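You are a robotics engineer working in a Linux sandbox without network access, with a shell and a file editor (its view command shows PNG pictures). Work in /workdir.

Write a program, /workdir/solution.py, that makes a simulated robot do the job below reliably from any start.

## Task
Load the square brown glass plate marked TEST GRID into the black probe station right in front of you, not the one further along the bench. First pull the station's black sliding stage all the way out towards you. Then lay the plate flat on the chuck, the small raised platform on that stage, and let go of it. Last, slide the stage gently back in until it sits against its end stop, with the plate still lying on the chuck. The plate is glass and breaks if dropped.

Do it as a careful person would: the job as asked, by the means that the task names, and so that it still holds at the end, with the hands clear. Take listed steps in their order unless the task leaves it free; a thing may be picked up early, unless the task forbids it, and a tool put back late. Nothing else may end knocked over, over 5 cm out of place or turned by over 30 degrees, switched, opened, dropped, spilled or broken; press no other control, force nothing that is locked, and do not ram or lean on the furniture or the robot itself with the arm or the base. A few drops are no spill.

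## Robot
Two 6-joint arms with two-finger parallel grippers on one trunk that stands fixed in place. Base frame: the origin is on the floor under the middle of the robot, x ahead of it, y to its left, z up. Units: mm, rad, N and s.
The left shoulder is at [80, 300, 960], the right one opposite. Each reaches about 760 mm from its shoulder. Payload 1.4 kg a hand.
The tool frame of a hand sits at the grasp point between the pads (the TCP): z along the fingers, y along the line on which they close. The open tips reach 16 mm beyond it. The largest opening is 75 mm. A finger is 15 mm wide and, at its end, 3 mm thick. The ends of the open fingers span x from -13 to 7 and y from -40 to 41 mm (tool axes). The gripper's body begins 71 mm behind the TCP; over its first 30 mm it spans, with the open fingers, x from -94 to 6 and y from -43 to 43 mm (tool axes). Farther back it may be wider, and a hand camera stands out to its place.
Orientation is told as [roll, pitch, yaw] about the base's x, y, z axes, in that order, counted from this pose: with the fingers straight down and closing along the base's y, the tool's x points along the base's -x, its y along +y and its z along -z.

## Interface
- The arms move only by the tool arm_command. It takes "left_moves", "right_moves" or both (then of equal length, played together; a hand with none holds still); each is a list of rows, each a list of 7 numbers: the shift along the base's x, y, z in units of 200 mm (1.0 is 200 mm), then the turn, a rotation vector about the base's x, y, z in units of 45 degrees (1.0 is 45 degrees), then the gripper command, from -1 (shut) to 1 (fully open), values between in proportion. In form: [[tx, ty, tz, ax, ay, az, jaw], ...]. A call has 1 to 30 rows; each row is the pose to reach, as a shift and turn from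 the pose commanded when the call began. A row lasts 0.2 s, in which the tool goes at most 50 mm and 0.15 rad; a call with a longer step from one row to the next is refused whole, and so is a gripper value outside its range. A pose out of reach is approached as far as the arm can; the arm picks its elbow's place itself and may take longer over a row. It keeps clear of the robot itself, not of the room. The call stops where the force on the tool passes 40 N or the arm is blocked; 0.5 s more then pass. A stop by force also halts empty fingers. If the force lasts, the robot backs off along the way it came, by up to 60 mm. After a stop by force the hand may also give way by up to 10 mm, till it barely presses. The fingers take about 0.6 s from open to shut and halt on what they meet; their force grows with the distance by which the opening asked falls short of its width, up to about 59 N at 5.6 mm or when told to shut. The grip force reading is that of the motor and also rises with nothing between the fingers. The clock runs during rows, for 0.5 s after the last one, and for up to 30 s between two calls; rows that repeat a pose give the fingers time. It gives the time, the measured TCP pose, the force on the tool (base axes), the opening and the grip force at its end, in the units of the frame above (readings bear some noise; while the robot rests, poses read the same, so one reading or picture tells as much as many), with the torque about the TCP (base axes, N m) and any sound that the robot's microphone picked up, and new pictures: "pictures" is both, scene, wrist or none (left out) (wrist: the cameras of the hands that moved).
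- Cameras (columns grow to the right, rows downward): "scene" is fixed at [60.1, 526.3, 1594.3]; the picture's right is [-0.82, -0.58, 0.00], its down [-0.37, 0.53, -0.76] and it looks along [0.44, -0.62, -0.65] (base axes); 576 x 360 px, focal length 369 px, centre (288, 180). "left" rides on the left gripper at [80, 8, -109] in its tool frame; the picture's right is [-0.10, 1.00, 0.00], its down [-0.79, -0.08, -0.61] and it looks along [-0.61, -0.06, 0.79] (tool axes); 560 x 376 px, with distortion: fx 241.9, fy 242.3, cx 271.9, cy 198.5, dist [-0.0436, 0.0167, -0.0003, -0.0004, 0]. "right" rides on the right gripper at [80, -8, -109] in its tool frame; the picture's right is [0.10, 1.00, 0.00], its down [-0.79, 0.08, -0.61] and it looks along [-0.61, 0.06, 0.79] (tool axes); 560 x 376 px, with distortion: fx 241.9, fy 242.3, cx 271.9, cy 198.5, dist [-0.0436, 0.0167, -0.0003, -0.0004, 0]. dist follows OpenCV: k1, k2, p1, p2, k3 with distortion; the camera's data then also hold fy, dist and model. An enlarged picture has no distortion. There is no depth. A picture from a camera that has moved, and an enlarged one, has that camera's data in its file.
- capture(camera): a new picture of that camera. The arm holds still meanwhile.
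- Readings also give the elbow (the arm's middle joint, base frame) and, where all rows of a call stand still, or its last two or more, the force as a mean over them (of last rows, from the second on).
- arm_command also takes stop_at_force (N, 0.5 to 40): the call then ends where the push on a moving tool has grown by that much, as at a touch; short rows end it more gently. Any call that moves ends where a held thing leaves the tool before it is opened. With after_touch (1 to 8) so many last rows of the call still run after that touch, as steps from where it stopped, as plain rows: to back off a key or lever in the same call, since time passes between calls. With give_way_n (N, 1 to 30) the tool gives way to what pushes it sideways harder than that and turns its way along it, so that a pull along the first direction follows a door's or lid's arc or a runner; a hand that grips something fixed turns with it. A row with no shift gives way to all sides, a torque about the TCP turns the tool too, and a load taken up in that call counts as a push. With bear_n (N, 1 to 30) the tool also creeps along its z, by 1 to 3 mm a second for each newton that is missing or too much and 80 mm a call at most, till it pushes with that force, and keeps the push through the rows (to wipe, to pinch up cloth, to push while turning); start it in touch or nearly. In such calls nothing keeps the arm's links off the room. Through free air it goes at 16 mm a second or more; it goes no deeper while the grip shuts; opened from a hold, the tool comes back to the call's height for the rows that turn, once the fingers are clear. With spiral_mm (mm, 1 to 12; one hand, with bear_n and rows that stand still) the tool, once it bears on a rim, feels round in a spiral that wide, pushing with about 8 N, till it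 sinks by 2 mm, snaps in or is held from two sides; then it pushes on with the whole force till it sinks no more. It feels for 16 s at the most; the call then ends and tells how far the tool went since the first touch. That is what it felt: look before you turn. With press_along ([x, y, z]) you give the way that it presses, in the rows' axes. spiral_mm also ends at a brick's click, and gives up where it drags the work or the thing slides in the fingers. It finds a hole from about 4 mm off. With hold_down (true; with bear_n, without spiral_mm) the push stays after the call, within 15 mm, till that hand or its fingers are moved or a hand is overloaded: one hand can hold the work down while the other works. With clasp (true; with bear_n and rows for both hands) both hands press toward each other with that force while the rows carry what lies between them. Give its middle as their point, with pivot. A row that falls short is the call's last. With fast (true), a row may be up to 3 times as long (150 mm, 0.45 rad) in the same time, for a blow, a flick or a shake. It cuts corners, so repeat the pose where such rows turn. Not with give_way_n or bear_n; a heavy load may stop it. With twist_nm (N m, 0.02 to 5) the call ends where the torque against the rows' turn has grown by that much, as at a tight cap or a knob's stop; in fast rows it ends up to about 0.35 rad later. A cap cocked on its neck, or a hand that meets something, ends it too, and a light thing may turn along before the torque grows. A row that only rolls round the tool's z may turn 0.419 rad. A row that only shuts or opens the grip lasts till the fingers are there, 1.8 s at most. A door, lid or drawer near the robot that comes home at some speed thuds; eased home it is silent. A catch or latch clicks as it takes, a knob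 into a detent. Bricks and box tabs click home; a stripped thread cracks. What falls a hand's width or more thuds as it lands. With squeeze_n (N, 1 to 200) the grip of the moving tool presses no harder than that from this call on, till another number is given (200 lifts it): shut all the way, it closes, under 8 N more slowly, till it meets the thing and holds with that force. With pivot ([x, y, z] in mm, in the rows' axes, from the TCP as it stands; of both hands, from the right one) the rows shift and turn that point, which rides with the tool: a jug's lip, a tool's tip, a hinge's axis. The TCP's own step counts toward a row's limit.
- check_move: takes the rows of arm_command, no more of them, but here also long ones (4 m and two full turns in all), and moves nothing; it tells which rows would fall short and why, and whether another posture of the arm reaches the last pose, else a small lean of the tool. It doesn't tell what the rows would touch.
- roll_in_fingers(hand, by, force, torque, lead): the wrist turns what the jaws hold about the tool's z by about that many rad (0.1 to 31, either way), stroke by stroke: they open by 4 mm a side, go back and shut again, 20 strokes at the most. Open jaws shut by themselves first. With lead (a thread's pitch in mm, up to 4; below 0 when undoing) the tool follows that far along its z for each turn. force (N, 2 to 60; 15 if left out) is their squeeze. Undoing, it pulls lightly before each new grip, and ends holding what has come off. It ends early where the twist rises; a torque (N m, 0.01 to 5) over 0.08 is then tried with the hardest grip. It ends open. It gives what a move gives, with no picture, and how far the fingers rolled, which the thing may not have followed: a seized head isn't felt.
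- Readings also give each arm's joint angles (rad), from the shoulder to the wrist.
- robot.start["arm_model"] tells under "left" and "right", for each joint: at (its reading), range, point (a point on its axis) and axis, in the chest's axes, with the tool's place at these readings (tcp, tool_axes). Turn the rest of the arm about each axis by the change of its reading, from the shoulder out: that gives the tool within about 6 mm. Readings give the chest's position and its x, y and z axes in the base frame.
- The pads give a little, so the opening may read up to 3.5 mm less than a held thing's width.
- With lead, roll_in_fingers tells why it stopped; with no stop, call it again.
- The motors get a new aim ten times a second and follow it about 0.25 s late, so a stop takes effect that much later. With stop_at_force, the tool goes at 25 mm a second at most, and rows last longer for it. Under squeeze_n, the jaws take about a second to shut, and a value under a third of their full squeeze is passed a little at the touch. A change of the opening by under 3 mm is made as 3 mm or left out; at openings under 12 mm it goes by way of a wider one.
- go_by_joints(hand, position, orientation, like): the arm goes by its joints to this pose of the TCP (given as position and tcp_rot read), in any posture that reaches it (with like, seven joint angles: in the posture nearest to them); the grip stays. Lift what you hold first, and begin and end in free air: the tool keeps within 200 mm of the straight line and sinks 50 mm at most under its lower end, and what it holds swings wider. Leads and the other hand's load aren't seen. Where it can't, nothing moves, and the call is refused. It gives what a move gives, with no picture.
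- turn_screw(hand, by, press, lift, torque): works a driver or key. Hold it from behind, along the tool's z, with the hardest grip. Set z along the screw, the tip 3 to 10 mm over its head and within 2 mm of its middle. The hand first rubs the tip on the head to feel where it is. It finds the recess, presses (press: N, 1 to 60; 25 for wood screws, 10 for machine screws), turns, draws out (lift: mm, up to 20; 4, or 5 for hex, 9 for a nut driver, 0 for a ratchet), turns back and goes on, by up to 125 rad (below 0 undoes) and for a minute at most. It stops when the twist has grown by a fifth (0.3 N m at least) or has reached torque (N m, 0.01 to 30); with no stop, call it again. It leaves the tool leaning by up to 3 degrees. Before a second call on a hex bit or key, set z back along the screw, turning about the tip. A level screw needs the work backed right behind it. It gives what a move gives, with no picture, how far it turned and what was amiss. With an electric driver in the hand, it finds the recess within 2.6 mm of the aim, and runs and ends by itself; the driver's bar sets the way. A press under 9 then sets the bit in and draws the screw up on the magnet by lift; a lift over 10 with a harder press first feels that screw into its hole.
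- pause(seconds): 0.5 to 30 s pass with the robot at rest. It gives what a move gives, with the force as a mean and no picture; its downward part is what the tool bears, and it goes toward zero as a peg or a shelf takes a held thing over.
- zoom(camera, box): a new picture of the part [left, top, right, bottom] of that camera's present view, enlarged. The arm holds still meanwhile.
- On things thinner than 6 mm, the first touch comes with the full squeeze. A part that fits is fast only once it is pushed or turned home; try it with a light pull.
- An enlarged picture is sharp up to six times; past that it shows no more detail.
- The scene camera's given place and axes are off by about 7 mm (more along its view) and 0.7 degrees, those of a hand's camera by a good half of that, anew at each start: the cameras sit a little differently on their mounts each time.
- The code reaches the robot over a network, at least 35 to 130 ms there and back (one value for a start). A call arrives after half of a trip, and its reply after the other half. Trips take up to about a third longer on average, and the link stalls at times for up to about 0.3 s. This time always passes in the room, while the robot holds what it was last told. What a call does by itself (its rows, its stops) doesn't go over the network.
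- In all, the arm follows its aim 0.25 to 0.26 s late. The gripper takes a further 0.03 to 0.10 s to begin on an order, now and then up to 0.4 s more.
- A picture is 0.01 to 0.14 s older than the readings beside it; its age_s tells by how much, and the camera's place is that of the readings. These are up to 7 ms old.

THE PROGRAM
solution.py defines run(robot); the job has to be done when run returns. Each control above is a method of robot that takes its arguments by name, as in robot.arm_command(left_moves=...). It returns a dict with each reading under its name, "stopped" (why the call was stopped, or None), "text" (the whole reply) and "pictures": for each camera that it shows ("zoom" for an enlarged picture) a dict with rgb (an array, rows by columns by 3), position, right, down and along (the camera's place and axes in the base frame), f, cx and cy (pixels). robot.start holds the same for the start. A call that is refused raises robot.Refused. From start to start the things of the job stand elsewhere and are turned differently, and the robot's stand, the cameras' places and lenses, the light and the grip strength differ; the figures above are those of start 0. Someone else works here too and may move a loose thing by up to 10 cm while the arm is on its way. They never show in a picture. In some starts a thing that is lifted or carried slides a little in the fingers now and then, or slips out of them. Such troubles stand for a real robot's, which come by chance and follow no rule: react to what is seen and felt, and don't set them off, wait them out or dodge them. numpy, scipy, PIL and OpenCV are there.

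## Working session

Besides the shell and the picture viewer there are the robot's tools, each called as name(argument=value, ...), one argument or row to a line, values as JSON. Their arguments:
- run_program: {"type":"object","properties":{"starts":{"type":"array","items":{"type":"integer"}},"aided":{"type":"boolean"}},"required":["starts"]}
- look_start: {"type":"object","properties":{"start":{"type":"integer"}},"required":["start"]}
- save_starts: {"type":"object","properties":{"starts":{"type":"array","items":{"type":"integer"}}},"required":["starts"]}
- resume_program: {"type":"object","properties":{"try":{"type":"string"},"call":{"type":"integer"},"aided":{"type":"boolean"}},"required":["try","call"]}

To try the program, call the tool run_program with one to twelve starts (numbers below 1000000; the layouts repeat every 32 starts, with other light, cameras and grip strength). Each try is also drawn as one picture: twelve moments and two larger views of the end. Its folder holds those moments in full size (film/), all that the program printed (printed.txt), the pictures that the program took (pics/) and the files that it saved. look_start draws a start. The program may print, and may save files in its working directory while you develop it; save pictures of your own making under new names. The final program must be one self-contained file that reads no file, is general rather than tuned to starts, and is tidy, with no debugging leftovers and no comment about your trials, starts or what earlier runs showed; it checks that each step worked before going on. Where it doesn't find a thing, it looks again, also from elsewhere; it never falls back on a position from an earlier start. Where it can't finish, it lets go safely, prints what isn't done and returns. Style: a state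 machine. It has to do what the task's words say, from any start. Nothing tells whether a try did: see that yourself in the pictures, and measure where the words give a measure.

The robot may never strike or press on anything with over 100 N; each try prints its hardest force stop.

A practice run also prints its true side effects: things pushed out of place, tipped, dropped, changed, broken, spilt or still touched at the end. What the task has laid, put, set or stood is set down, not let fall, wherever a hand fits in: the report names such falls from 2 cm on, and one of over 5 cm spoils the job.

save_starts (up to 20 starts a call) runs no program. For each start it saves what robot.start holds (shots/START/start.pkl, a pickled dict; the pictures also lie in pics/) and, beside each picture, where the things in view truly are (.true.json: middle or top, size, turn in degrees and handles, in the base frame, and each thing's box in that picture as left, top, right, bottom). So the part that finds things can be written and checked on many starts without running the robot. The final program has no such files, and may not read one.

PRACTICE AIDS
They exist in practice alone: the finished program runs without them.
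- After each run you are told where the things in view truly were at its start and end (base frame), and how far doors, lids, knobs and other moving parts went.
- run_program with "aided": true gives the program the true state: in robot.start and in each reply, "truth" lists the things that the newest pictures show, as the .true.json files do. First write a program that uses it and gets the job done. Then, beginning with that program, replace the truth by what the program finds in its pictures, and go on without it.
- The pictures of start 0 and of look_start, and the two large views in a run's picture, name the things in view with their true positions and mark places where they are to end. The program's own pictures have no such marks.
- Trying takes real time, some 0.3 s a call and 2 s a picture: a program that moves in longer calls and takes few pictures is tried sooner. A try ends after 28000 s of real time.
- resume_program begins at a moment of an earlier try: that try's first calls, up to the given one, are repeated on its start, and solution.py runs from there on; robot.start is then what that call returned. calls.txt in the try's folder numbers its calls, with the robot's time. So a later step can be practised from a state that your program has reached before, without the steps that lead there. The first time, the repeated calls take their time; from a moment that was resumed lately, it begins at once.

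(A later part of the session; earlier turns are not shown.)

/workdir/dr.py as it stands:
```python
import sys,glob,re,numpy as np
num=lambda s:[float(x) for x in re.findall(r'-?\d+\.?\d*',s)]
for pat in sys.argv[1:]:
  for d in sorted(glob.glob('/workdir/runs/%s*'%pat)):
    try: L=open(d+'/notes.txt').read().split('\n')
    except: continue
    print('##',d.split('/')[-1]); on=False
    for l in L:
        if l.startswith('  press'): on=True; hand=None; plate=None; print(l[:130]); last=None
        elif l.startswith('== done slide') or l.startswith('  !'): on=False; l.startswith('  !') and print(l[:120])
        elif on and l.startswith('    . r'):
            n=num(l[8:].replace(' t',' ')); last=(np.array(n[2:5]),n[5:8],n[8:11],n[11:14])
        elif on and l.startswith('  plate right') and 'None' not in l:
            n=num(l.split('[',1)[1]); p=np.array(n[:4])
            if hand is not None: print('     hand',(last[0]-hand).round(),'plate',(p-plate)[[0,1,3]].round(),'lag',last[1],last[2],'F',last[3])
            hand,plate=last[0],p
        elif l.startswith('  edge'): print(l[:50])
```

```bash
cd /workdir; python3 dr.py 017 | cut -c1-150; grep -v '^    \. r' runs/017_start5/notes.txt | grep -A95 'done check_laid' | cut -c1-150; grep -E 'chuck|handle' runs/017_start5/notes.txt
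```

```text
## 017_start5
  edge [ 488.9 -219.1  902.4] yaw 0.9 tilt [0. 0.]
  edge [ 488.9 -219.9  902.8] yaw 0.4 tilt [0. 0.]
  press [ 549.6 -219.5  921.7] 72.0 yaw 0 dip 52 [-27.   -0.2  -0. ] 0.0 9
     hand [ 10.   1. -20.] plate [7. 1. 2.] lag [-9.5, -0.6, -19.6] [-0.3, 3.2, 0.2] F [3.1, 2.0, 5.6]
     hand [-16.  -0.   0.] plate [-15.  -1.  -2.] lag [-19.8, -0.1, -20.0] [-0.3, 5.1, 0.1] F [5.1, 0.2, 2.2]
     hand [-12.  -1.   0.] plate [-10.  -0.  -1.] lag [-20.5, 0.4, -19.9] [-0.3, 5.3, 0.0] F [4.8, 0.0, 2.5]
     hand [-8. -7. -1.] plate [  -2.   -4. -344.] lag [-13.8, 6.4, -19.3] [0.2, 4.4, 1.6] F [-5.0, -2.7, 2.9]
  edge [ 489.5 -224.3  903.1] yaw 0.4 tilt [0. 0.]
  press [ 531.2 -224.3  922. ] 72.0 yaw -9 dip 52 [-8.   0.2  0. ] 15.0 9
     hand [  9.   0. -18.] plate [ 7. -0.  1.] lag [-8.8, -0.3, -19.4] [-0.1, 2.8, 0.3] F [1.8, 0.7, 5.8]
     hand [ 0. -6. -0.] plate [ 6. -6.  5.] lag [-16.9, 5.8, -19.4] [0.0, 4.6, 1.9] F [-0.8, -0.8, 2.6]
     hand [-11.   2.   0.] plate [-4.  2.  1.] lag [-19.7, 3.6, -19.7] [-0.1, 5.3, 1.2] F [5.0, 0.1, 4.3]
     hand [-9.  0. -0.] plate [-4.  2.  2.] lag [-20.3, 1.9, -19.6] [-0.1, 5.4, 1.2] F [5.8, 0.8, 3.1]
  edge [ 489.7 -228.3  903.2] yaw 0.4 tilt [0. 0.]
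  press [ 536.4 -228.1  922.2] 72.0 yaw -4 dip 52 [-13.    0.2   0. ] 7.0 9
     hand [  8.  -0. -19.] plate [7. 0. 1.] lag [-8.2, -0.1, -19.1] [-0.1, 2.5, 0.2] F [1.3, 0.6, 5.7]
     hand [-2.  0.  0.] plate [-1.  1.  0.] lag [-19.3, -0.2, -19.7] [-0.4, 5.0, 0.2] F [5.3, 0.5, 3.1]
     hand [-12.  -0.   0.] plate [-10.  -0.  -1.] lag [-19.9, 0.3, -19.8] [-0.2, 5.1, 0.2] F [4.3, 0.4, 2.2]
  edge [ 490.2 -228.3  903.1] yaw 0.4 tilt [0. 0.]
  press [ 533.8 -228.2  922.1] 72.0 yaw -4 dip 52 [-10.    0.2   0. ] 7.0 9
     hand [ 10.   2. -18.] plate [8. 0. 2.] lag [-10.3, -0.6, -19.5] [-0.2, 3.2, 0.1] F [5.4, 0.7, 5.4]
     hand [-1.  0.  0.] plate [-0.  1.  0.] lag [-19.4, -0.7, -19.9] [-0.5, 5.0, 0.1] F [5.0, 0.6, 3.2]
     hand [-8. -0.  0.] plate [-6. -0. -1.] lag [-20.4, 0.0, -19.8] [-0.3, 5.3, 0.1] F [5.3, 0.0, 3.0]
  edge [ 489.5 -229.1  903.2] yaw 0.4 tilt [0. 0.]
  press [ 536.1 -228.9  922.2] 72.0 yaw -4 dip 52 [-13.    0.2   0. ] 7.0 9
     hand [  8.   0. -19.] plate [5. 1. 1.] lag [-8.2, -0.1, -19.3] [-0.4, 2.8, 0.2] F [0.3, -0.1, 5.1]
     hand [-2.  1.  0.] plate [-0.  0.  0.] lag [-19.6, -0.8, -20.1] [-0.6, 4.9, 0.1] F [6.3, 0.5, 2.7]
     hand [-12.  -0.  -0.] plate [-11.  -1.  -1.] lag [-19.7, -0.2, -19.6] [-0.3, 5.1, 0.1] F [5.6, 0.1, 2.3]
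  edge [ 490.3 -229.3  903. ] yaw 0.4 tilt [0. 0.]
  ! creep Trouble('the left hand cannot reach its next pose')
  ! push_stage Trouble('the left hand cannot reach its next pose')
  ! play Trouble('the left hand was stopped: stopped in row 3 (left hand): the arm was blocked (hand on something outsid
  ! recover Trouble('the left hand was stopped: stopped in row 3 (left hand): the arm was blocked (hand on something out
  ! play Trouble('the left hand was stopped: stopped in row 2 (left hand): the force on the tool passed its limit at 40 
  ! creep Trouble('the left hand was stopped: stopped in row 2 (left hand): the force on the tool passed its limit at 40
  ! push_stage Trouble('the left hand was stopped: stopped in row 2 (left hand): the force on the tool passed its limit 
  ! play Trouble('the left hand was stopped: stopped in row 7 (left hand): the force on the tool passed its limit at 40 
  ! push_stage Trouble('the left hand was stopped: stopped in row 7 (left hand): the force on the tool passed its limit 
## 017_start6
  edge [ 492.2 -127.3  899.2] yaw -0.4 tilt [0. 0.
  edge [ 491.7 -128.1  899.8] yaw -0.9 tilt [0. 0.
  press [ 552.3 -128.5  918.7] 72.0 yaw 19 dip 52 [-27.    0.4  -0. ] 0.0 9
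     hand [  9.   3. -19.] plate [8. 2. 1.] lag [-8.8, -2.3, -20.0] [-1.0, 2.7, 0.1] F [1.5, 0.6, 5.1]
     hand [-15.   2.   0.] plate [-12.   2.   0.] lag [-20.2, -4.1, -20.6] [-1.7, 4.8, 0.3] F [5.7, 1.1, 3.1]
     hand [-15.   0.   0.] plate [-11.   0.   0.] lag [-19.9, -3.9, -20.6] [-1.7, 4.9, 0.3] F [4.8, 0.9, 2.9]
     hand [ -4. -44.  -0.] plate [  0. -40.   4.] lag [-17.5, -10.7, -20.4] [-2.0, 5.1, -0.9] F [3.6, 2.3, 3.0]
  edge [ 492.4 -162.   900. ] yaw -0.4 tilt [0. 0.
  press [ 536.9 -162.9  918.9] 72.0 yaw -20 dip 52 [-11.4 -52.9   0. ] 33.0 9
     hand [  8.   1. -18.] plate [7. 0. 1.] lag [-7.6, -0.1, -20.2] [-0.0, 3.2, 0.3] F [-1.8, 1.3, 5.7]
     hand [ -2. -60.  -0.] plate [ 11. -61.  11.] lag [-18.7, 7.9, -19.8] [0.7, 4.8, 1.9] F [2.5, -0.6, 3.6]
     hand [-20.   5.   0.] plate [-16.   5.  -2.] lag [-21.5, 2.7, -20.3] [0.2, 5.6, 0.6] F [5.0, 0.1, 3.6]
     hand [-5. -9.  1.] plate [ 0. -6. -0.] lag [-18.6, -11.6, -20.9] [-1.3, 5.5, -1.4] F [-1.0, 2.8, 2.2]
  edge [ 491.7 -223.8  900.1] yaw -0.4 tilt [0. 0.
  press [ 539.3 -224.5  919. ] 72.0 yaw -14 dip 52 [-14.   -0.2   0. ] 23.0 9
     hand [ 11.   1. -19.] plate [8. 0. 1.] lag [-9.5, -0.2, -19.6] [0.1, 3.0, 0.2] F [2.1, 0.8, 5.4]
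     hand [-6. -8. -0.] plate [ 3. -8.  9.] lag [-17.9, 7.5, -19.6] [0.5, 4.8, 2.0] F [-1.8, -1.7, 3.3]
     hand [-12.  -1.   1.] plate [-4.  1.  0.] lag [-22.3, 5.9, -20.3] [0.3, 5.4, 1.4] F [4.1, -1.2, 3.8]
     hand [-5. -6.  0.] plate [-0. -4. -0.] lag [-22.1, -6.7, -20.3] [-0.2, 5.6, -0.7] F [4.5, 2.0, 2.3]
  edge [ 491.4 -231.7  900. ] yaw -0.4 tilt [0. 0.
  press [ 546.  -232.3  918.9] 72.0 yaw -8 dip 52 [-21.   -0.2   0. ] 12.0 9
     hand [ 12.   0. -18.] plate [10. -0.  1.] lag [-10.2, -0.7, -20.2] [-0.4, 3.1, 0.3] F [1.8, 0.6, 5.1]
     hand [-11.  -6.  -0.] plate [-4. -6.  2.] lag [-20.1, 4.5, -20.1] [0.3, 5.2, 1.0] F [4.4, -0.6, 3.4]
     hand [-15.  -2.   0.] plate [-7. -0.  0.] lag [-22.7, 4.9, -20.1] [0.2, 5.6, 1.3] F [5.4, -0.8, 3.6]
     hand [-8. -6.  0.] plate [-1. -4. -0.] lag [-21.5, -4.2, -20.6] [-0.5, 5.6, -0.3] F [4.4, 1.1, 3.3]
  edge [ 491.8 -239.2  900.2] yaw -0.4 tilt [0. 0.
  press [ 543.5 -239.8  919.1] 72.0 yaw -6 dip 52 [-18.   -0.2   0. ] 10.0 9
     hand [  9.   1. -19.] plate [ 6. -1.  1.] lag [-7.6, 0.0, -19.5] [-0.0, 2.8, 0.3] F [2.0, 0.7, 4.5]
     hand [-5. -1.  0.] plate [ 1. -0.  0.] lag [-20.3, 0.8, -20.0] [0.0, 5.4, 0.8] F [5.1, 0.7, 2.5]
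     hand [-18.  -3.  -0.] plate [-10.  -2.  -0.] lag [-21.0, 2.8, -19.8] [0.2, 5.5, 1.0] F [0.1, 0.5, 3.0]
     hand [-9. -3.  0.] plate [-2. -2. -0.] lag [-20.3, 3.9, -20.0] [0.2, 5.6, 0.7] F [4.6, -0.9, 2.8]
  edge [ 491.8 -243.8  899.9] yaw -0.9 tilt [0. 0.
  press [ 538.4 -244.7  918.8] 72.0 yaw -6 dip 52 [-13.   -0.5   0. ] 8.0 9
     hand [  8.   1. -19.] plate [ 6. -0.  1.] lag [-7.4, 0.3, -20.1] [-0.0, 2.5, 0.1] F [-0.8, -0.2, 4.7]
     hand [-2. -0. -0.] plate [3. 0. 1.] lag [-18.3, -0.1, -20.2] [-0.0, 5.1, 0.5] F [2.4, -0.3, 3.4]
     hand [-14.  -1.   0.] plate [-11.  -2.  -1.] lag [-20.7, 1.0, -20.4] [-0.1, 5.4, 0.3] F [5.7, 0.6, 3.0]
  edge [ 491.6 -247.   900.4] yaw -0.4 tilt [0. 0.
  press [ 536.3 -247.4  919.3] 72.0 yaw -6 dip 52 [-11.   -0.2   0. ] 9.0 9
     hand [  9.   0. -18.] plate [ 8. -0.  2.] lag [-8.8, -0.6, -19.7] [-0.1, 2.9, 0.1] F [1.0, -0.3, 4.7]
     hand [-1. -0.  0.] plate [-0. -0.  0.] lag [-18.7, -0.7, -19.9] [-0.2, 5.0, 0.2] F [5.1, 0.6, 4.0]
     hand [-9. -1.  0.] plate [-7. -0. -1.] lag [-20.6, -0.4, -20.1] [-0.2, 5.4, 0.1] F [6.7, 0.2, 2.8]
  edge [ 491.5 -247.8  899.9] yaw -0.4 tilt [0. 0.
  press [ 537.1 -248.2  918.8] 72.0 yaw -5 dip 52 [-12.   -0.2   0. ] 8.0 9
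     hand [  8.   0. -19.] plate [ 5. -0.  1.] lag [-8.6, -0.9, -19.9] [-0.3, 3.5, 0.1] F [-6.6, -0.9, 2.6]
     hand [-1.  1.  1.] plate [-0.  0.  0.] lag [-19.7, -1.9, -20.7] [-0.3, 5.0, 0.1] F [0.4, -1.0, 2.4]
     hand [-9. -1.  0.] plate [-8. -1. -1.] lag [-21.7, -1.2, -20.8] [-0.3, 5.5, 0.1] F [5.0, -0.1, 2.5]
  edge [ 491.6 -248.3  899.8] yaw -0.9 tilt [0. 0.
  press [ 534.7 -249.1  918.7] 72.0 yaw -5 dip 52 [-9.5 -0.5  0. ] 7.0 9
     hand [ 11.  -1. -16.] plate [ 8. -0.  2.] lag [-9.7, 0.4, -20.1] [-0.1, 3.3, 0.0] F [2.6, 0.4, 5.8]
     hand [-1.  1.  0.] plate [-0. -0.  0.] lag [-18.4, -1.1, -20.8] [-0.2, 5.1, 0.0] F [4.4, 1.9, 3.3]
     hand [-8. -0.  0.] plate [-6. -0. -1.] lag [-19.7, -1.0, -20.8] [-0.2, 5.4, -0.1] F [4.5, 0.8, 2.9]
  edge [ 491.6 -249.1  900. ] yaw -0.9 tilt [0. 0.
  press [ 537.2 -250.   918.9] 72.0 yaw -5 dip 52 [-12.   -0.5   0. ] 7.0 9
     hand [ 11.  -0. -18.] plate [ 8. -1.  2.] lag [-9.9, -0.3, -20.4] [-0.5, 3.2, 0.1] F [2.0, 0.4, 5.9]
     hand [-1. -0.  0.] plate [-0.  0. -0.] lag [-20.4, -0.7, -20.9] [-0.4, 5.5, 0.2] F [6.2, 1.0, 4.3]
     hand [-11.  -1.  -0.] plate [-9. -0. -1.] lag [-20.8, -0.4, -20.7] [-0.3, 5.6, 0.1] F [3.7, -0.1, 2.1]
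  edge [ 491.4 -250.4  900.4] yaw -0.4 tilt [0. 0.
  press [ 536.  -250.8  919.4] 72.0 yaw -4 dip 52 [-11.    0.4   0. ] 7.0 9
     hand [ 11.   1. -18.] plate [9. 1. 2.] lag [-10.6, -0.2, -19.4] [-0.3, 3.6, 0.2] F [0.8, 0.8, 5.0]
     hand [-2.  0.  1.] plate [-1.  0.  0.] lag [-19.8, -0.6, -20.3] [-0.4, 5.1, 0.2] F [5.0, 0.3, 3.4]
     hand [-10.  -1.  -0.] plate [-8. -1. -1.] lag [-20.0, -0.2, -20.2] [-0.3, 5.5, 0.2] F [5.0, 0.1, 3.1]
  edge [ 491.6 -250.4  900.5] yaw -0.9 tilt [0. 0.
  press [ 537.7 -251.3  919.4] 72.0 yaw -4 dip 52 [-12.5   0.6   0. ] 6.0 9
     hand [  7.   0. -19.] plate [5. 0. 1.] lag [-7.5, 0.1, -19.5] [-0.2, 3.2, 0.3] F [0.8, 0.2, 7.1]
     hand [-1.  1.  0.] plate [-0.  1.  0.] lag [-18.9, -0.1, -20.0] [-0.3, 5.3, 0.3] F [5.0, 0.1, 3.8]
     hand [-10.  -0.   0.] plate [-8. -0. -1.] lag [-20.7, 0.3, -20.3] [-0.3, 5.5, 0.1] F [4.8, 0.3, 3.3]
  edge [ 491.8 -252.1  900. ] yaw -0.4 tilt [0. 0.
  press [ 535.5 -252.5  918.9] 72.0 yaw -4 dip 52 [-10.    2.1   0. ] 7.0 9
     hand [ 10.   1. -19.] plate [ 6. -0.  1.] lag [-8.4, -1.2, -20.0] [-0.1, 3.0, -0.1] F [4.3, 0.6, 5.6]
     hand [ 0.  1. -0.] plate [-0.  1.  0.] lag [-18.4, 0.5, -20.1] [0.2, 4.7, 0.2] F [4.9, 0.2, 3.6]
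     hand [-8.  0.  0.] plate [-5.  0. -1.] lag [-20.5, 1.6, -20.3] [0.2, 5.2, 0.2] F [4.9, 0.3, 2.5]
  edge [ 491.6 -252.5  900.2] yaw -0.9 tilt [0. 0.
  press [ 537.3 -253.3  919.2] 72.0 yaw -4 dip 52 [-12.    2.7   0. ] 6.0 9
     hand [ 10.  -1. -18.] plate [ 8. -1.  1.] lag [-8.8, 1.0, -19.5] [-0.0, 3.1, 0.3] F [-1.5, 0.4, 4.8]
     hand [-1.  1.  0.] plate [-0.  1.  0.] lag [-19.9, 2.3, -20.0] [0.2, 5.3, 0.4] F [5.7, -0.2, 3.8]
     hand [-10.   2.  -0.] plate [-8.  1. -1.] lag [-20.8, 1.7, -19.8] [0.3, 5.4, 0.2] F [4.6, -0.1, 2.7]
## 017_start7
  edge [ 503.9 -334.8  899.2] yaw 0.4 tilt [0. 0.]
  edge [ 503.9 -334.3  898. ] yaw 0.4 tilt [0. 0.]
  press [ 647.5 -333.5  916.9] 72.0 yaw -4 dip 52 [-110.6   83.6    0. ] 7.0 9
     hand [ 12.  -2. -15.] plate [ 9. -2.  0.] lag [-12.1, 1.1, -23.0] [0.3, 3.6, 0.2] F [5.5, -0.7, 5.8]
     hand [-100.   80.   -2.] plate [-99.  81.   6.] lag [-22.8, 4.6, -20.6] [0.1, 5.5, 0.9] F [6.1, -0.6, 2.6]
     hand [-11.   5.  -0.] plate [-8.  4.  0.] lag [-23.4, 3.6, -20.3] [0.1, 5.7, 0.7] F [5.7, -1.3, 3.8]
  edge [ 503.4 -251.5  900.3] yaw 0.4 tilt [0. 0.]
  press [ 549.6 -251.2  919.2] 72.0 yaw -0 dip 52 [-12.5   1.4   0. ] 1.0 9
     hand [ 10.   1. -18.] plate [ 8.  0. -0.] lag [-10.6, 0.1, -18.8] [-0.3, 3.0, 0.3] F [1.8, 0.4, 5.2]
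     hand [-2.  1.  0.] plate [-1.  1.  0.] lag [-21.1, -0.3, -18.6] [-0.4, 5.2, 0.1] F [5.6, -0.4, 2.9]
     hand [-11.  -1.  -0.] plate [-9. -1. -1.] lag [-21.3, 0.8, -18.4] [-0.1, 5.2, 0.1] F [4.9, -0.3, 3.0]
  edge [ 503.2 -250.9  900.2] yaw 0.4 tilt [0. 0.]
  press [ 547.9 -250.6  919.1] 72.0 yaw -1 dip 52 [-11.    0.8   0. ] 3.0 9
     hand [  6.  -1. -22.] plate [ 4. -1.  0.] lag [-7.9, 0.1, -18.8] [-0.1, 2.9, 0.1] F [-7.5, 0.9, 2.5]
     hand [-1.  2.  0.] plate [-0.  1.  0.] lag [-18.4, -0.3, -18.7] [-0.1, 4.3, 0.2] F [5.0, 1.1, 3.4]
     hand [-8. -1. -0.] plate [-6. -0. -1.] lag [-21.4, 0.8, -18.5] [-0.3, 5.1, 0.1] F [5.7, -0.5, 2.4]
  edge [ 503.4 -251.7  900.3] yaw 0.4 tilt [0. 0.]
== done check_laid t228 out 190.0 [0.3 1.3 1.3]
  handle [503.7  10.8 999.9] dip 23
    . l 6 t230 [ 462.1   21.4 1021. ] lag [ 0.  -1.3 -2.8] [0.3 0.3 0.4] F [-2.7  4.9 -1.4] gap 44.7 0.0 
    . l 1 t230 [ 462.6   21.  1019.3] lag [ 0.8 -1.2 -1.6] [0.  0.1 0.3] F [-2.7  3.9  0.1] gap 44.7 0.1 
    . l 3 t232 [ 482.6   17.4 1007.8] lag [ 3.1 -2.5  0.2] [-0.1 -0.3 -0.2] F [-5.5  5.5 -1.2] gap 44.7 0.0 
    . l 1 t232 [ 485.6   14.7 1008. ] lag [ 3.3 -2.4  0.2] [-0.1 -0.2 -0.2] F [-2.8  2.1 -0.4] gap 44.7 0.0 
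    . l 2 t234 [ 503.6   10.8 1000.2] lag [ 3.1 -2.5 -0. ] [-0.  -0.4 -0.2] F [-4.5  5.3  0. ] gap 44.7 0.1 
    . l 3 t235 [ 505.7   10.  1003.5] lag [ 1.3 -1.9 -3.5] [ 0.4  0.4 -0.3] F [-3.8  2.9 -0.6] gap 9.8 53.0 
    . l 20 t240 [ 680.    12.2 1003.1] lag [ 4.8 -2.7 -2.9] [ 0.3 -0.3 -0.9] F [-12.5   6.7  -0.4] gap 9.8 53.0 
    . l 2 t241 [ 684.1   12.1 1003.2] lag [ 4.2 -2.6 -2.9] [ 0.2 -0.3 -0.9] F [-12.9   6.8  -0.9] gap 9.8 53.4 
    . l 2 t242 [ 687.4   12.  1003.3] lag [ 4.4 -2.5 -3.1] [ 0.3 -0.3 -0.9] F [-10.4   5.7  -0.5] gap 9.8 52.1 
    . l 2 t243 [ 690.7   11.7 1003.4] lag [ 4.6 -2.2 -3.1] [ 0.3 -0.3 -0.9] F [-10.4   5.9  -1. ] gap 9.8 54.3 
    . l 2 t244 [ 694.5   12.  1003.1] lag [ 4.2 -2.4 -2.9] [ 0.3 -0.3 -0.9] F [-14.8   9.   -1.7] gap 9.8 53.1 
    . l 2 t245 [ 697.9   11.8 1003.7] lag [ 4.4 -2.1 -3.4] [ 0.3 -0.3 -0.9] F [-11.    4.8  -0.3] gap 9.8 52.3 
    . l 2 t246 [ 698.9   11.4 1003.7] lag [ 6.7 -1.6 -3.2] [ 0.1 -0.9 -1.1] F [-14.    5.9  -0.1] gap 9.9 52.6 
    . l 2 t247 [ 700.7   10.5 1003.8] lag [ 8.2 -0.6 -3.2] [ 0.1 -1.6 -1.1] F [-19.8   9.5  -0.5] gap 9.9 53.0 
    . l 2 t248 [ 703.5    8.9 1012.4] lag [  9.2   0.8 -11.9] [ 0.5 -0.8 -1.2] F [-17.4   7.9  -0.3] gap 9.9 52.7 
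    . l 2 t249 [ 707.4    7.1 1014.6] lag [  9.2   2.5 -14.3] [ 0.8 -0.  -1.1] F [-14.6   4.9   0.6] gap 9.9 53.0 
  ! creep Trouble('the left hand cannot reach its next pose')
  ! push_stage Trouble('the left hand cannot reach its next pose')
  ! play Trouble('the left hand was stopped: stopped in row 3 (left hand): the arm was blocked (hand on something outside); the commanded pose is now 
  ! recover Trouble('the left hand was stopped: stopped in row 3 (left hand): the arm was blocked (hand on something outside); the commanded pose is n
    . l 2 t258 [ 706.7    6.2 1009.6] lag [ 0.3 -0.5 -0.1] [ 0.3  0.2 -0.1] F [-16.6  11.   -3.1] gap 9.9 52.9 
    . l 3 t259 [ 707.3    5.4 1004.1] lag [-0.4  0.4  5.5] [-0.1 -0.3 -0. ] F [ 8.6 -5.7  1.5] gap 37.8 0.1 
    . l 5 t261 [ 664.    15.4 1032.4] lag [-1.7 -0.3 -2.7] [0.2 0.4 0.4] F [11.9 -8.1  2.7] gap 37.8 0.0 
    . l 5 t262 [ 620.1   24.  1052. ] lag [-2.6  0.8 -2.5] [-0.1  0.6  0.3] F [ 6.9 -4.9  1.8] gap 37.8 0.1 
    . l 5 t264 [ 575.2   33.6 1069.2] lag [-2.7  1.  -0.1] [-0.1  0.1  0.6] F [ 6.  -4.3  1.1] gap 37.8 0.0 
    . l 5 t266 [ 531.9   43.2 1093.8] lag [-3.9  1.  -4.7] [0.2 0.9 0.4] F [ 7.9 -5.4  2.8] gap 37.8 0.1 
    . l 7 t268 [ 342.1  199.1 1139. ] lag [-1.7  0.5 -9.4] [1.5 1.2 0. ] F [ 1.1 -1.3  3. ] gap 37.8 0.0 
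== done recover t268 out -11.7 [0.3 1.3 1.3]
    . l 7 t270 [ 418.   122.1 1335.9] lag [ 2.2 -2.4 -6.1] [1.  0.8 0.4] F [-1.8  4.6 -7.4] gap 37.8 0.1 
  plate left v68 [ 799.1   -1.2 1101.5] yaw -174.6 tilt [ 0.5 -0.5] 
== done check_home t270 out -1.6 [0.3 1.3 1.3]
  handle [695.3  12.1 999.9] dip 23
    . l 9 t273 [ 539.2   48.4 1075.5] lag [ 4.2 -2.2 -8. ] [-0.   1.  -0.3] F [-2.4  1.4  0.4] gap 44.8 0.1 
    . l 6 t274 [ 652.8   21.3 1031.6] lag [  2.7  -0.5 -13.9] [ 1.2  1.3 -0.3] F [-11.1   7.   -3. ] gap 44.8 0.1 
    . l 2 t276 [ 654.5   21.  1014.7] lag [  3.1  -0.3 -10.8] [ 1.1  1.2 -0.2] F [-5.3  1.6  0. ] gap 44.8 0.1 
    . l 1 t276 [ 655.7   21.5 1017.7] lag [  2.4  -0.6 -10.7] [ 1.2  1.4 -0.3] F [-6.3  3.9 -1.4] gap 44.8 0.1 
    . l 3 t278 [ 678.4   16.3 1010.4] lag [  2.3  -0.4 -13.4] [ 1.4  1.6 -0.3] F [-8.5  5.4 -1.8] gap 44.8 0.2 
    . l 1 t278 [ 678.    16.3 1010. ] lag [  1.6  -0.6 -15.6] [ 1.3  1.6 -0.2] F [-1.9  0.4  1.3] gap 44.8 0.0 
    . l 2 t280 [695.7  12.7 998. ] lag [  1.6  -1.  -11.5] [ 1.2  1.2 -0.2] F [-12.8   8.4  -2.2] gap 44.8 0.0 
    . l 3 t281 [ 698.3   11.6 1003.2] lag [ -0.6   0.  -16.9] [ 1.5  2.1 -0.2] F [-0.4  0.2  0.9] gap 9.9 52.8 
    . l 1 t282 [ 698.3   11.6 1003.2] lag [ -0.6   0.  -16.9] [ 1.5  2.1 -0.2] F [ 0.  -0.2  1. ] gap 9.9 53.0 
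    . l 2 t283 [ 699.    11.9 1002.7] lag [  2.1  -0.2 -16.2] [ 1.4  1.7 -0.3] F [-11.6   6.2   0.3] gap 9.9 53.1 
    . l 2 t284 [ 700.4   11.3 1002.4] lag [  4.    0.6 -15.7] [ 1.4  0.9 -0.4] F [-16.4   9.4  -0.2] gap 9.9 52.9 
    . l 2 t285 [ 701.5   11.3 1002.8] lag [  6.3   0.7 -16. ] [ 1.3  0.5 -0.5] F [-13.6   6.3   0. ] gap 9.9 53.1 
    . l 2 t286 [ 703.3   10.2 1003.2] lag [  7.8   1.8 -16.3] [ 1.3  0.2 -0.5] F [-18.3   8.2   0.2] gap 9.9 53.1 
    . l 2 t287 [ 706.6    8.5 1013.2] lag [  8.6   3.3 -26.5] [ 2.1  1.4 -0.5] F [-15.8   6.9   0.6] gap 9.9 52.8 
  ! play Trouble('the left hand was stopped: stopped in row 2 (left hand): the force on the tool passed its limit at 40 N (the readings are from after
  ! creep Trouble('the left hand was stopped: stopped in row 2 (left hand): the force on the tool passed its limit at 40 N (the readings are from afte
  ! push_stage Trouble('the left hand was stopped: stopped in row 2 (left hand): the force on the tool passed its limit at 40 N (the readings are from
    . l 2 t293 [ 708.3    6.3 1007.5] lag [ 1.1 -0.   3.2] [-0.1 -0.4  0.2] F [-11.    7.3  -1. ] gap 9.8 53.1 
    . l 3 t294 [ 709.2    5.7 1009.1] lag [0.4 0.6 1.5] [ 0.1 -0.1  0.3] F [ 6.6 -4.2  0.8] gap 37.8 0.0 
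    . l 5 t296 [ 666.1   15.7 1038.6] lag [-1.1  0.5 -8.4] [0.9 0.4 0.9] F [10.9 -7.1  2.5] gap 37.8 0.1 
    . l 5 t297 [ 624.5   27.1 1055.5] lag [-4.3 -0.1 -6. ] [0.4 0.6 1. ] F [10.9 -6.5  2.3] gap 37.8 0.1 
    . l 5 t299 [ 579.2   36.1 1075.1] lag [-3.9  1.8 -6.3] [0.3 0.7 0.7] F [ 4.2 -3.6  1.7] gap 37.8 0.1 
    . l 5 t301 [ 535.1   46.7 1098.9] lag [ -4.4   1.5 -11. ] [0.5 1.4 0.7] F [ 3.7 -3.1  1.8] gap 37.8 0.0 
    . l 7 t303 [ 342.3  198.5 1144.5] lag [ -1.7   0.9 -15.3] [2.  1.6 0.7] F [ 3.1 -0.2  3.7] gap 37.8 0.1 
== done recover t303 out -13.7 [0.3 1.3 1.3]
    . l 7 t305 [ 420.4  121.6 1342.2] lag [  0.   -2.  -12.7] [1.1 1.1 1.1] F [-3.3  3.3 -7.3] gap 37.8 0.0 
  plate left v69 [ 799.5   -1.3 1101.3] yaw -174.6 tilt [ 0.5 -0.5] 
== done check_home t305 out -2.0 [0.3 1.3 1.3]
  handle [695.7  12.1 999.9] dip 23
    . l 9 t308 [ 541.8   48.6 1079.3] lag [  2.1  -2.5 -12. ] [0.3 1.  0.4] F [-3.9  2.7 -0.4] gap 44.8 0.2 
    . l 6 t309 [ 654.8   21.1 1035.5] lag [  1.3  -0.4 -18.1] [1.6 1.8 0.1] F [-5.2  3.1 -0.4] gap 44.8 0.1 
    . l 2 t310 [ 655.3   20.  1017.4] lag [  1.4   0.9 -17.8] [1.6 1.6 0.5] F [-4.4  3.3 -0.6] gap 44.8 0.0 
    . l 3 t312 [ 677.1   16.  1008.5] lag [  2.   -0.3 -18.8] [1.8 1.8 0.1] F [-13.2   7.6  -2.2] gap 44.8 0.0 
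    . l 2 t313 [695.9  11.9 999.4] lag [  1.   -0.1 -17.6] [1.5 1.7 0.3] F [-15.4   9.7  -2. ] gap 44.8 0.1 
    . l 3 t314 [ 696.5   10.9 1002.9] lag [  0.5   0.8 -21.3] [1.9 2.1 0.5] F [-9.2  5.7 -0.2] gap 9.9 52.9 
    . l 1 t315 [ 696.5   10.9 1002.9] lag [  0.5   0.8 -21.3] [1.9 2.1 0.5] F [-9.7  5.7 -0.2] gap 9.9 52.8 
    . l 2 t316 [ 698.6   12.  1003. ] lag [  1.9  -0.2 -21.2] [1.9 1.7 0.4] F [-10.5   6.   -1.2] gap 9.9 52.5 
    . l 2 t317 [ 699.6   11.8 1003.2] lag [  4.3   0.1 -21.2] [1.9 0.9 0.1] F [-13.    7.8   0.1] gap 9.9 53.1 
    . l 2 t318 [ 700.4   11.6 1003.2] lag [  6.8   0.5 -21.1] [1.8 0.4 0.1] F [-14.4   7.2   0. ] gap 9.9 53.0 
    . l 2 t319 [ 702.2   10.8 1003.5] lag [  8.4   1.4 -21.2] [ 1.7  0.1 -0. ] F [-14.5   7.2   0. ] gap 9.9 52.8 
    . l 2 t320 [ 706.6    8.  1017.5] lag [  8.    3.8 -35.7] [2.8 1.9 0. ] F [-13.4   5.6   0.9] gap 9.9 52.9 
  creep False (3.5, np.float64(-7.9939970234601105), np.float64(10.00600297653989))
  ! play Trouble('the left hand was stopped: stopped in row 7 (left hand): the force on the tool passed its limit at 40 N (the readings are from after
  ! push_stage Trouble('the left hand was stopped: stopped in row 7 (left hand): the force on the tool passed its limit at 40 N (the readings are from
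    . l 2 t326 [ 707.     6.2 1010.6] lag [ 0.6  1.  -0.7] [0.2 0.2 0.1] F [-9.9  5.4 -3.7] gap 9.8 53.0 
    . l 3 t328 [ 707.     6.5 1008. ] lag [0.5 0.8 2. ] [-0.  -0.1  0.1] F [ 0.7 -0.8 -0.3] gap 37.8 0.0 
    . l 5 t329 [ 665.1   17.2 1032.5] lag [-1.9  0.5 -2. ] [ 0.2 -0.1  0.6] F [10.4 -7.5  4.2] gap 37.8 0.0 
    . l 5 t331 [ 622.2   28.8 1051.8] lag [-3.3 -0.2 -0.7] [-0.4 -0.   0.6] F [ 9.  -5.5  1.9] gap 37.8 0.1 
    . l 5 t333 [ 576.5   40.  1069.2] lag [-2.  -0.4  2.8] [-0.6 -0.6  0.4] F [ 7.  -4.9  2.2] gap 37.8 0.1 
    . l 5 t334 [ 534.2   49.3 1095.3] lag [-3.4  0.6 -2.4] [0.1 0.3 0.6] F [ 4.9 -3.2  1.8] gap 37.8 0.0 
    . l 7 t336 [ 342.7  199.1 1137.8] lag [-2.5  0.7 -8.3] [1.5 0.5 0.3] F [ 2.8 -1.   3.9] gap 37.8 0.1 
== done give_up t336 out -12.1 [0.3 1.3 1.3]
errors left [ 1.8  0.1 -2.4] [-0.   0.1  0.  -0.5  0.5  0.1  5.   0.8  1.7]
errors right [ 0.2  1.  -3.1] [ 0.3 -0.2 -0.1  0.3 -0.2  0.1  2.6  0.   1.6]
errors scene [0. 0. 0.] [0. 0. 0.]
  chuck left v20 [ 797.2   -0.2 1101. ] yaw 0.4 tilt [0. 0.] 
  handle [693.7  12.1 999.9] dip 23
  chuck left v21 [ 608.9   -1.9 1103.1] yaw 0.5 tilt [0. 0.] 
  chuck right v62 [ 608.7   -8.9 1109.4] yaw 0.2 tilt [0. 0.] 
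  handle [503.7  10.8 999.9] dip 23
  handle [695.3  12.1 999.9] dip 23
  handle [695.7  12.1 999.9] dip 23
```

```bash
cd /workdir && grep -B5 -A22 'press \[ 537.1 -248.2' runs/017_start6/notes.txt | cut -c1-150;  grep -A45 'press \[ 536.1 -228.9' runs/017_start5/notes.txt | cut -c1-150
```

```text
    . r 6 t208 [ 400.5 -300.5 1085.5] lag [-0.6  0.5  4.6] [ 0.2 -0.7  0.3] F [-4.8  2.3 -6. ] gap 74.9 0.0 
  plate right v63 [ 535.5 -248.1  901.9] yaw 104.5 tilt [ 0.2 -0.1] 
  capture right v64
  edge [ 491.5 -247.8  899.9] yaw -0.4 tilt [0. 0.]
== done find_edge t208 out 190.0 
  press [ 537.1 -248.2  918.8] 72.0 yaw -5 dip 52 [-12.   -0.2   0. ] 8.0 9
    . r 7 t211 [ 531.3 -248.8  946. ] lag [-0.1  1.1 -7.4] [-0.5  1.1 -0.4] F [-3.2 -0.5  0.7] gap 72.0 0.1 
    . r 1 t212 [ 529.3 -248.   933.3] lag [ 1.7  1.5 -1.8] [-0.2  0.4 -0.3] F [-6.9 -2.8 -1.4] gap 72.0 0.1 
    . r 1 t212 [ 530.6 -247.7  936.1] lag [2.2 1.5 1. ] [ 0.  -0.1 -0. ] F [-4.3 -1.4 -1.1] gap 72.0 0.1 
    . r 1 t213 [ 531.2 -248.8  936.7] lag [2.  2.6 3.1] [-0.  -0.5  0.2] F [3.2 1.3 0. ] gap 72.0 0.1 
    . r 1 t214 [ 530.7 -247.   936.8] lag [2.4 2.  5.2] [-0.  -1.   0.2] F [-0.5 -1.2 -2.2] gap 72.0 0.0 
    . r 1 t215 [ 531.6 -247.2  937.2] lag [1.9 1.4 6.9] [-0.1 -1.3  0.2] F [ 0.2 -0.6 -0.8] gap 72.0 0.1 
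  plate right v65 [ 533.3 -247.1  903.3] yaw 104.7 tilt [-0.1 -0.1] 
    . r 8 t218 [ 540.1 -246.8  918.1] lag [ -8.6  -0.9 -19.9] [-0.3  3.5  0.1] F [-6.6 -0.9  2.6] gap 72.0 0.1 
  plate right v66 [ 538.5 -247.4  901.7] yaw 105.7 tilt [ 0.1 -0.1] 
    . r 8 t220 [ 539.3 -246.1  918.7] lag [-19.7  -1.9 -20.7] [-0.3  5.   0.1] F [ 0.4 -1.   2.4] gap 72.0 0.1 
  plate right v67 [ 538.1 -246.9  902.2] yaw 105.8 tilt [ 0.1 -0.1] 
    . r 8 t223 [ 529.9 -247.   918.7] lag [-21.7  -1.2 -20.8] [-0.3  5.5  0.1] F [ 5.  -0.1  2.5] gap 72.0 0.2 
  plate right v68 [ 530.3 -247.5  902.1] yaw 104.9 tilt [ 0.1 -0.2] 
    . r 6 t225 [ 529.2 -248.   919.8] lag [0.6 1.  0.9] [0.1 0.1 0. ] F [-0.3  0.9 -0.1] gap 72.0 0.1 
    . r 4 t226 [ 514.2 -246.4  956.3] lag [2.  0.4 9.6] [ 0.2 -1.  -0.3] F [ 1.7  0.  -3.4] gap 72.0 0.0 
== done slide_plate t226 out 190.0 
    . r 5 t228 [ 399.5 -299.5 1086.2] lag [ 0.5 -0.6  3.9] [ 0.2 -0.7  0.3] F [-6.5  2.  -6.5] gap 74.9 0.0 
  plate right v69 [ 533.1 -249.   901.8] yaw 104.6 tilt [ 0.2 -0.1] 
  capture right v70
  edge [ 491.6 -248.3  899.8] yaw -0.9 tilt [0. 0.]
== done find_edge t228 out 190.0 
  press [ 534.7 -249.1  918.7] 72.0 yaw -5 dip 52 [-9.5 -0.5  0. ] 7.0 9
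  press [ 536.1 -228.9  922.2] 72.0 yaw -4 dip 52 [-13.    0.2   0. ] 7.0 9
    . r 7 t156 [ 531.1 -228.7  949.9] lag [-1.   0.2 -8. ] [-0.1  0.9 -0.4] F [-2.7 -0.9  1.6] gap 72.0 0.0 
    . r 1 t157 [ 528.9 -228.4  937.4] lag [ 0.2  0.2 -3.1] [-0.   0.4 -0.1] F [-4.4 -0.3 -0.2] gap 72.0 0.1 
    . r 1 t157 [ 528.7 -228.9  937.6] lag [1.7 0.7 1.5] [ 0.  -0.3  0.2] F [-4.7 -1.1 -1.3] gap 72.0 0.1 
    . r 1 t158 [ 530.2 -228.7  939.7] lag [1.6 0.9 4.1] [ 0.1 -0.6  0.3] F [-4.6 -0.8 -2.1] gap 72.0 0.1 
  plate right v52 [ 532.6 -227.2  907.2] yaw -163.3 tilt [-0.3 -0. ] 
    . r 7 t161 [ 538.6 -228.3  921. ] lag [ -8.2  -0.1 -19.3] [-0.4  2.8  0.2] F [ 0.3 -0.1  5.1] gap 72.0 0.0 
  plate right v53 [ 537.8 -225.9  905.8] yaw -162.3 tilt [-0.1 -0.1] 
    . r 8 t163 [ 537.1 -227.2  921.5] lag [-19.6  -0.8 -20.1] [-0.6  4.9  0.1] F [6.3 0.5 2.7] gap 72.0 0.2 
  plate right v54 [ 537.4 -225.6  906.1] yaw -162.2 tilt [-0.1 -0.1] 
    . r 8 t166 [ 524.7 -227.6  921. ] lag [-19.7  -0.2 -19.6] [-0.3  5.1  0.1] F [5.6 0.1 2.3] gap 72.0 0.0 
  plate right v55 [ 526.6 -226.5  905.9] yaw -163.6 tilt [-0.1 -0.1] 
    . r 5 t168 [ 525.1 -228.8  921.9] lag [-0.3  1.2  1.1] [0.1 0.2 0.2] F [-2.3 -0.7 -0.8] gap 72.0 0.1 
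    . r 4 t169 [ 510.1 -229.4  959.7] lag [1.1 2.5 8.4] [ 0.3 -1.   0.1] F [-3.7 -2.  -3.8] gap 72.0 0.1 
== done slide_plate t169 out 190.0 
    . r 6 t171 [ 400.  -299.2 1085.8] lag [-0.  -0.9  4.3] [ 0.1 -0.7  0.5] F [-2.9  1.3 -4.2] gap 75.0 0.1 
  plate right v56 [ 529.3 -229.   905. ] yaw -163.7 tilt [ 0. -0.] 
  capture right v57
  edge [ 490.3 -229.3  903. ] yaw 0.4 tilt [0. 0.]
== done find_edge t171 out 190.0 
    . r 22 t176 [ 370.8 -340.2 1039.3] lag [-0.9  0.3  0.7] [ 0.4 -0.4 -0.2] F [ 2.5 -4.   1.3] gap 75.0 0.1 
  plate right v58 [ 529.  -227.8  905.2] yaw -164.0 tilt [-0.1  0.2] 
    . l 10 t179 [ 330.4 -128.4 1022.6] lag [-0.4 -1.7 -2.6] [ 0.2  0.1 -0.1] F [-2.5  8.8 -2.7] gap 44.8 0.0 
  plate left v59 [ 526.8 -229.5  905.9] yaw -163.8 tilt [0.2 0. ] 
    . l 7 t181 [ 415.2 -166.1  910. ] lag [ 0.4 -2.2 -4. ] [-0.1 -0.3 -0.2] F [-2.9  5.6  4.5] gap 44.8 0.0 
    . l 1 t182 [ 419.7 -171.4  905.5] lag [ 0.8 -1.6 -3.6] [ 0.1 -0.2 -0.1] F [-1.8  3.3  3.6] gap 44.8 0.0 
  plate right v60 [ 529.  -227.8  905.3] yaw -163.9 tilt [-0.1  0.2] 
    . l 4 t184 [ 455.2 -191.6  909.8] lag [ 2.2 -2.  -7.9] [ 0.7  0.2 -0.1] F [-3.3  4.2  2.9] gap 44.8 0.0 
    . l 1 t185 [ 460.  -193.   906.3] lag [ 1.7 -1.5 -7.2] [ 0.8  0.2 -0.2] F [-4.5  8.2  3.9] gap 44.8 0.0 
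    . l 3 t186 [ 460.1 -193.4  905.5] lag [ 1.5 -0.9 -6.4] [ 0.5  0.  -0.2] F [-1.5  2.8  1.5] gap 1.7 53.0 
  plate right v61 [ 529.  -227.7  906. ] yaw -163.9 tilt [-0.2 -0.3] 
    . r 17 t191 [ 332.5 -518.2 1078.7] lag [-2.5 -1.8  1.4] [-0.7 -0.1  0.3] F [ 5.6 -4.5  5.5] gap 75.0 0.1 
== done take_plate t191 out 190.0 [ 0. -0.  2.]
    . l 2 t192 [ 460.6 -193.6  909.5] lag [ 0.8 -0.3  9.6] [-0.6 -0.5 -0.2] F [ 1.7 -3.7 -4. ] gap 1.7 52.5 
    . l 2 t193 [ 460.2 -193.   916.8] lag [ 0.6 -0.2 18.2] [-1.9 -1.2 -0.2] F [ 2.9 -5.5 -4.6] gap 1.7 53.2 
    . l 1 t194 [ 460.5 -193.3  922.3] lag [ 0.2 -0.1 21.2] [-2.7 -1.5 -0.3] F [ 2.4 -3.8 -6. ] gap 1.7 53.1 
    . l 25 t199 [ 372.5   43.9 1161.8] lag [-2.2  1.7  7.8] [-1.4 -1.5 -0.4] F [ 2.5 -4.3  1.5] gap 1.7 53.3 
    . r 19 t204 [ 399.7  -53.8 1330.2] lag [ 0.4  3.9 -0.3] [-0.5  0.2  0.5] F [-1.1 -0.5 -1.1] gap 75.0 0.2 
  chuck right v62 [ 608.7   -8.9 1109.4] yaw 0.2 tilt [0. 0.] 
    . l 9 t206 [ 548.6   39.3 1165.2] lag [ 0.8  0.3 10.8] [-0.7 -1.9 -0.6] F [-7.1  3.4 -3.3] gap 1.7 53.2 
== done carry_plate t206 out 190.0 [ 0. -0.  2.]
  plate right v63 [ 610.5  -11.  1166.2] yaw -174.2 tilt [ 1.8 -1.4] 
  held [-0.2  3.9 79.6] normal [-0.4  0.2]
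    . l 2 t208 [ 548.8   41.9 1150.9] lag [-0.5  0.5  7.1] [-0.9 -1.7 -0.3] F [-0.3 -1.   2. ] gap 1.7 53.3 
  plate right v64 [ 609.9   -9.6 1154.6] yaw -175.1 tilt [-0.  -0.2] 
  held [-0.3  3.5 79.9] normal [-0.4  0.3]
```

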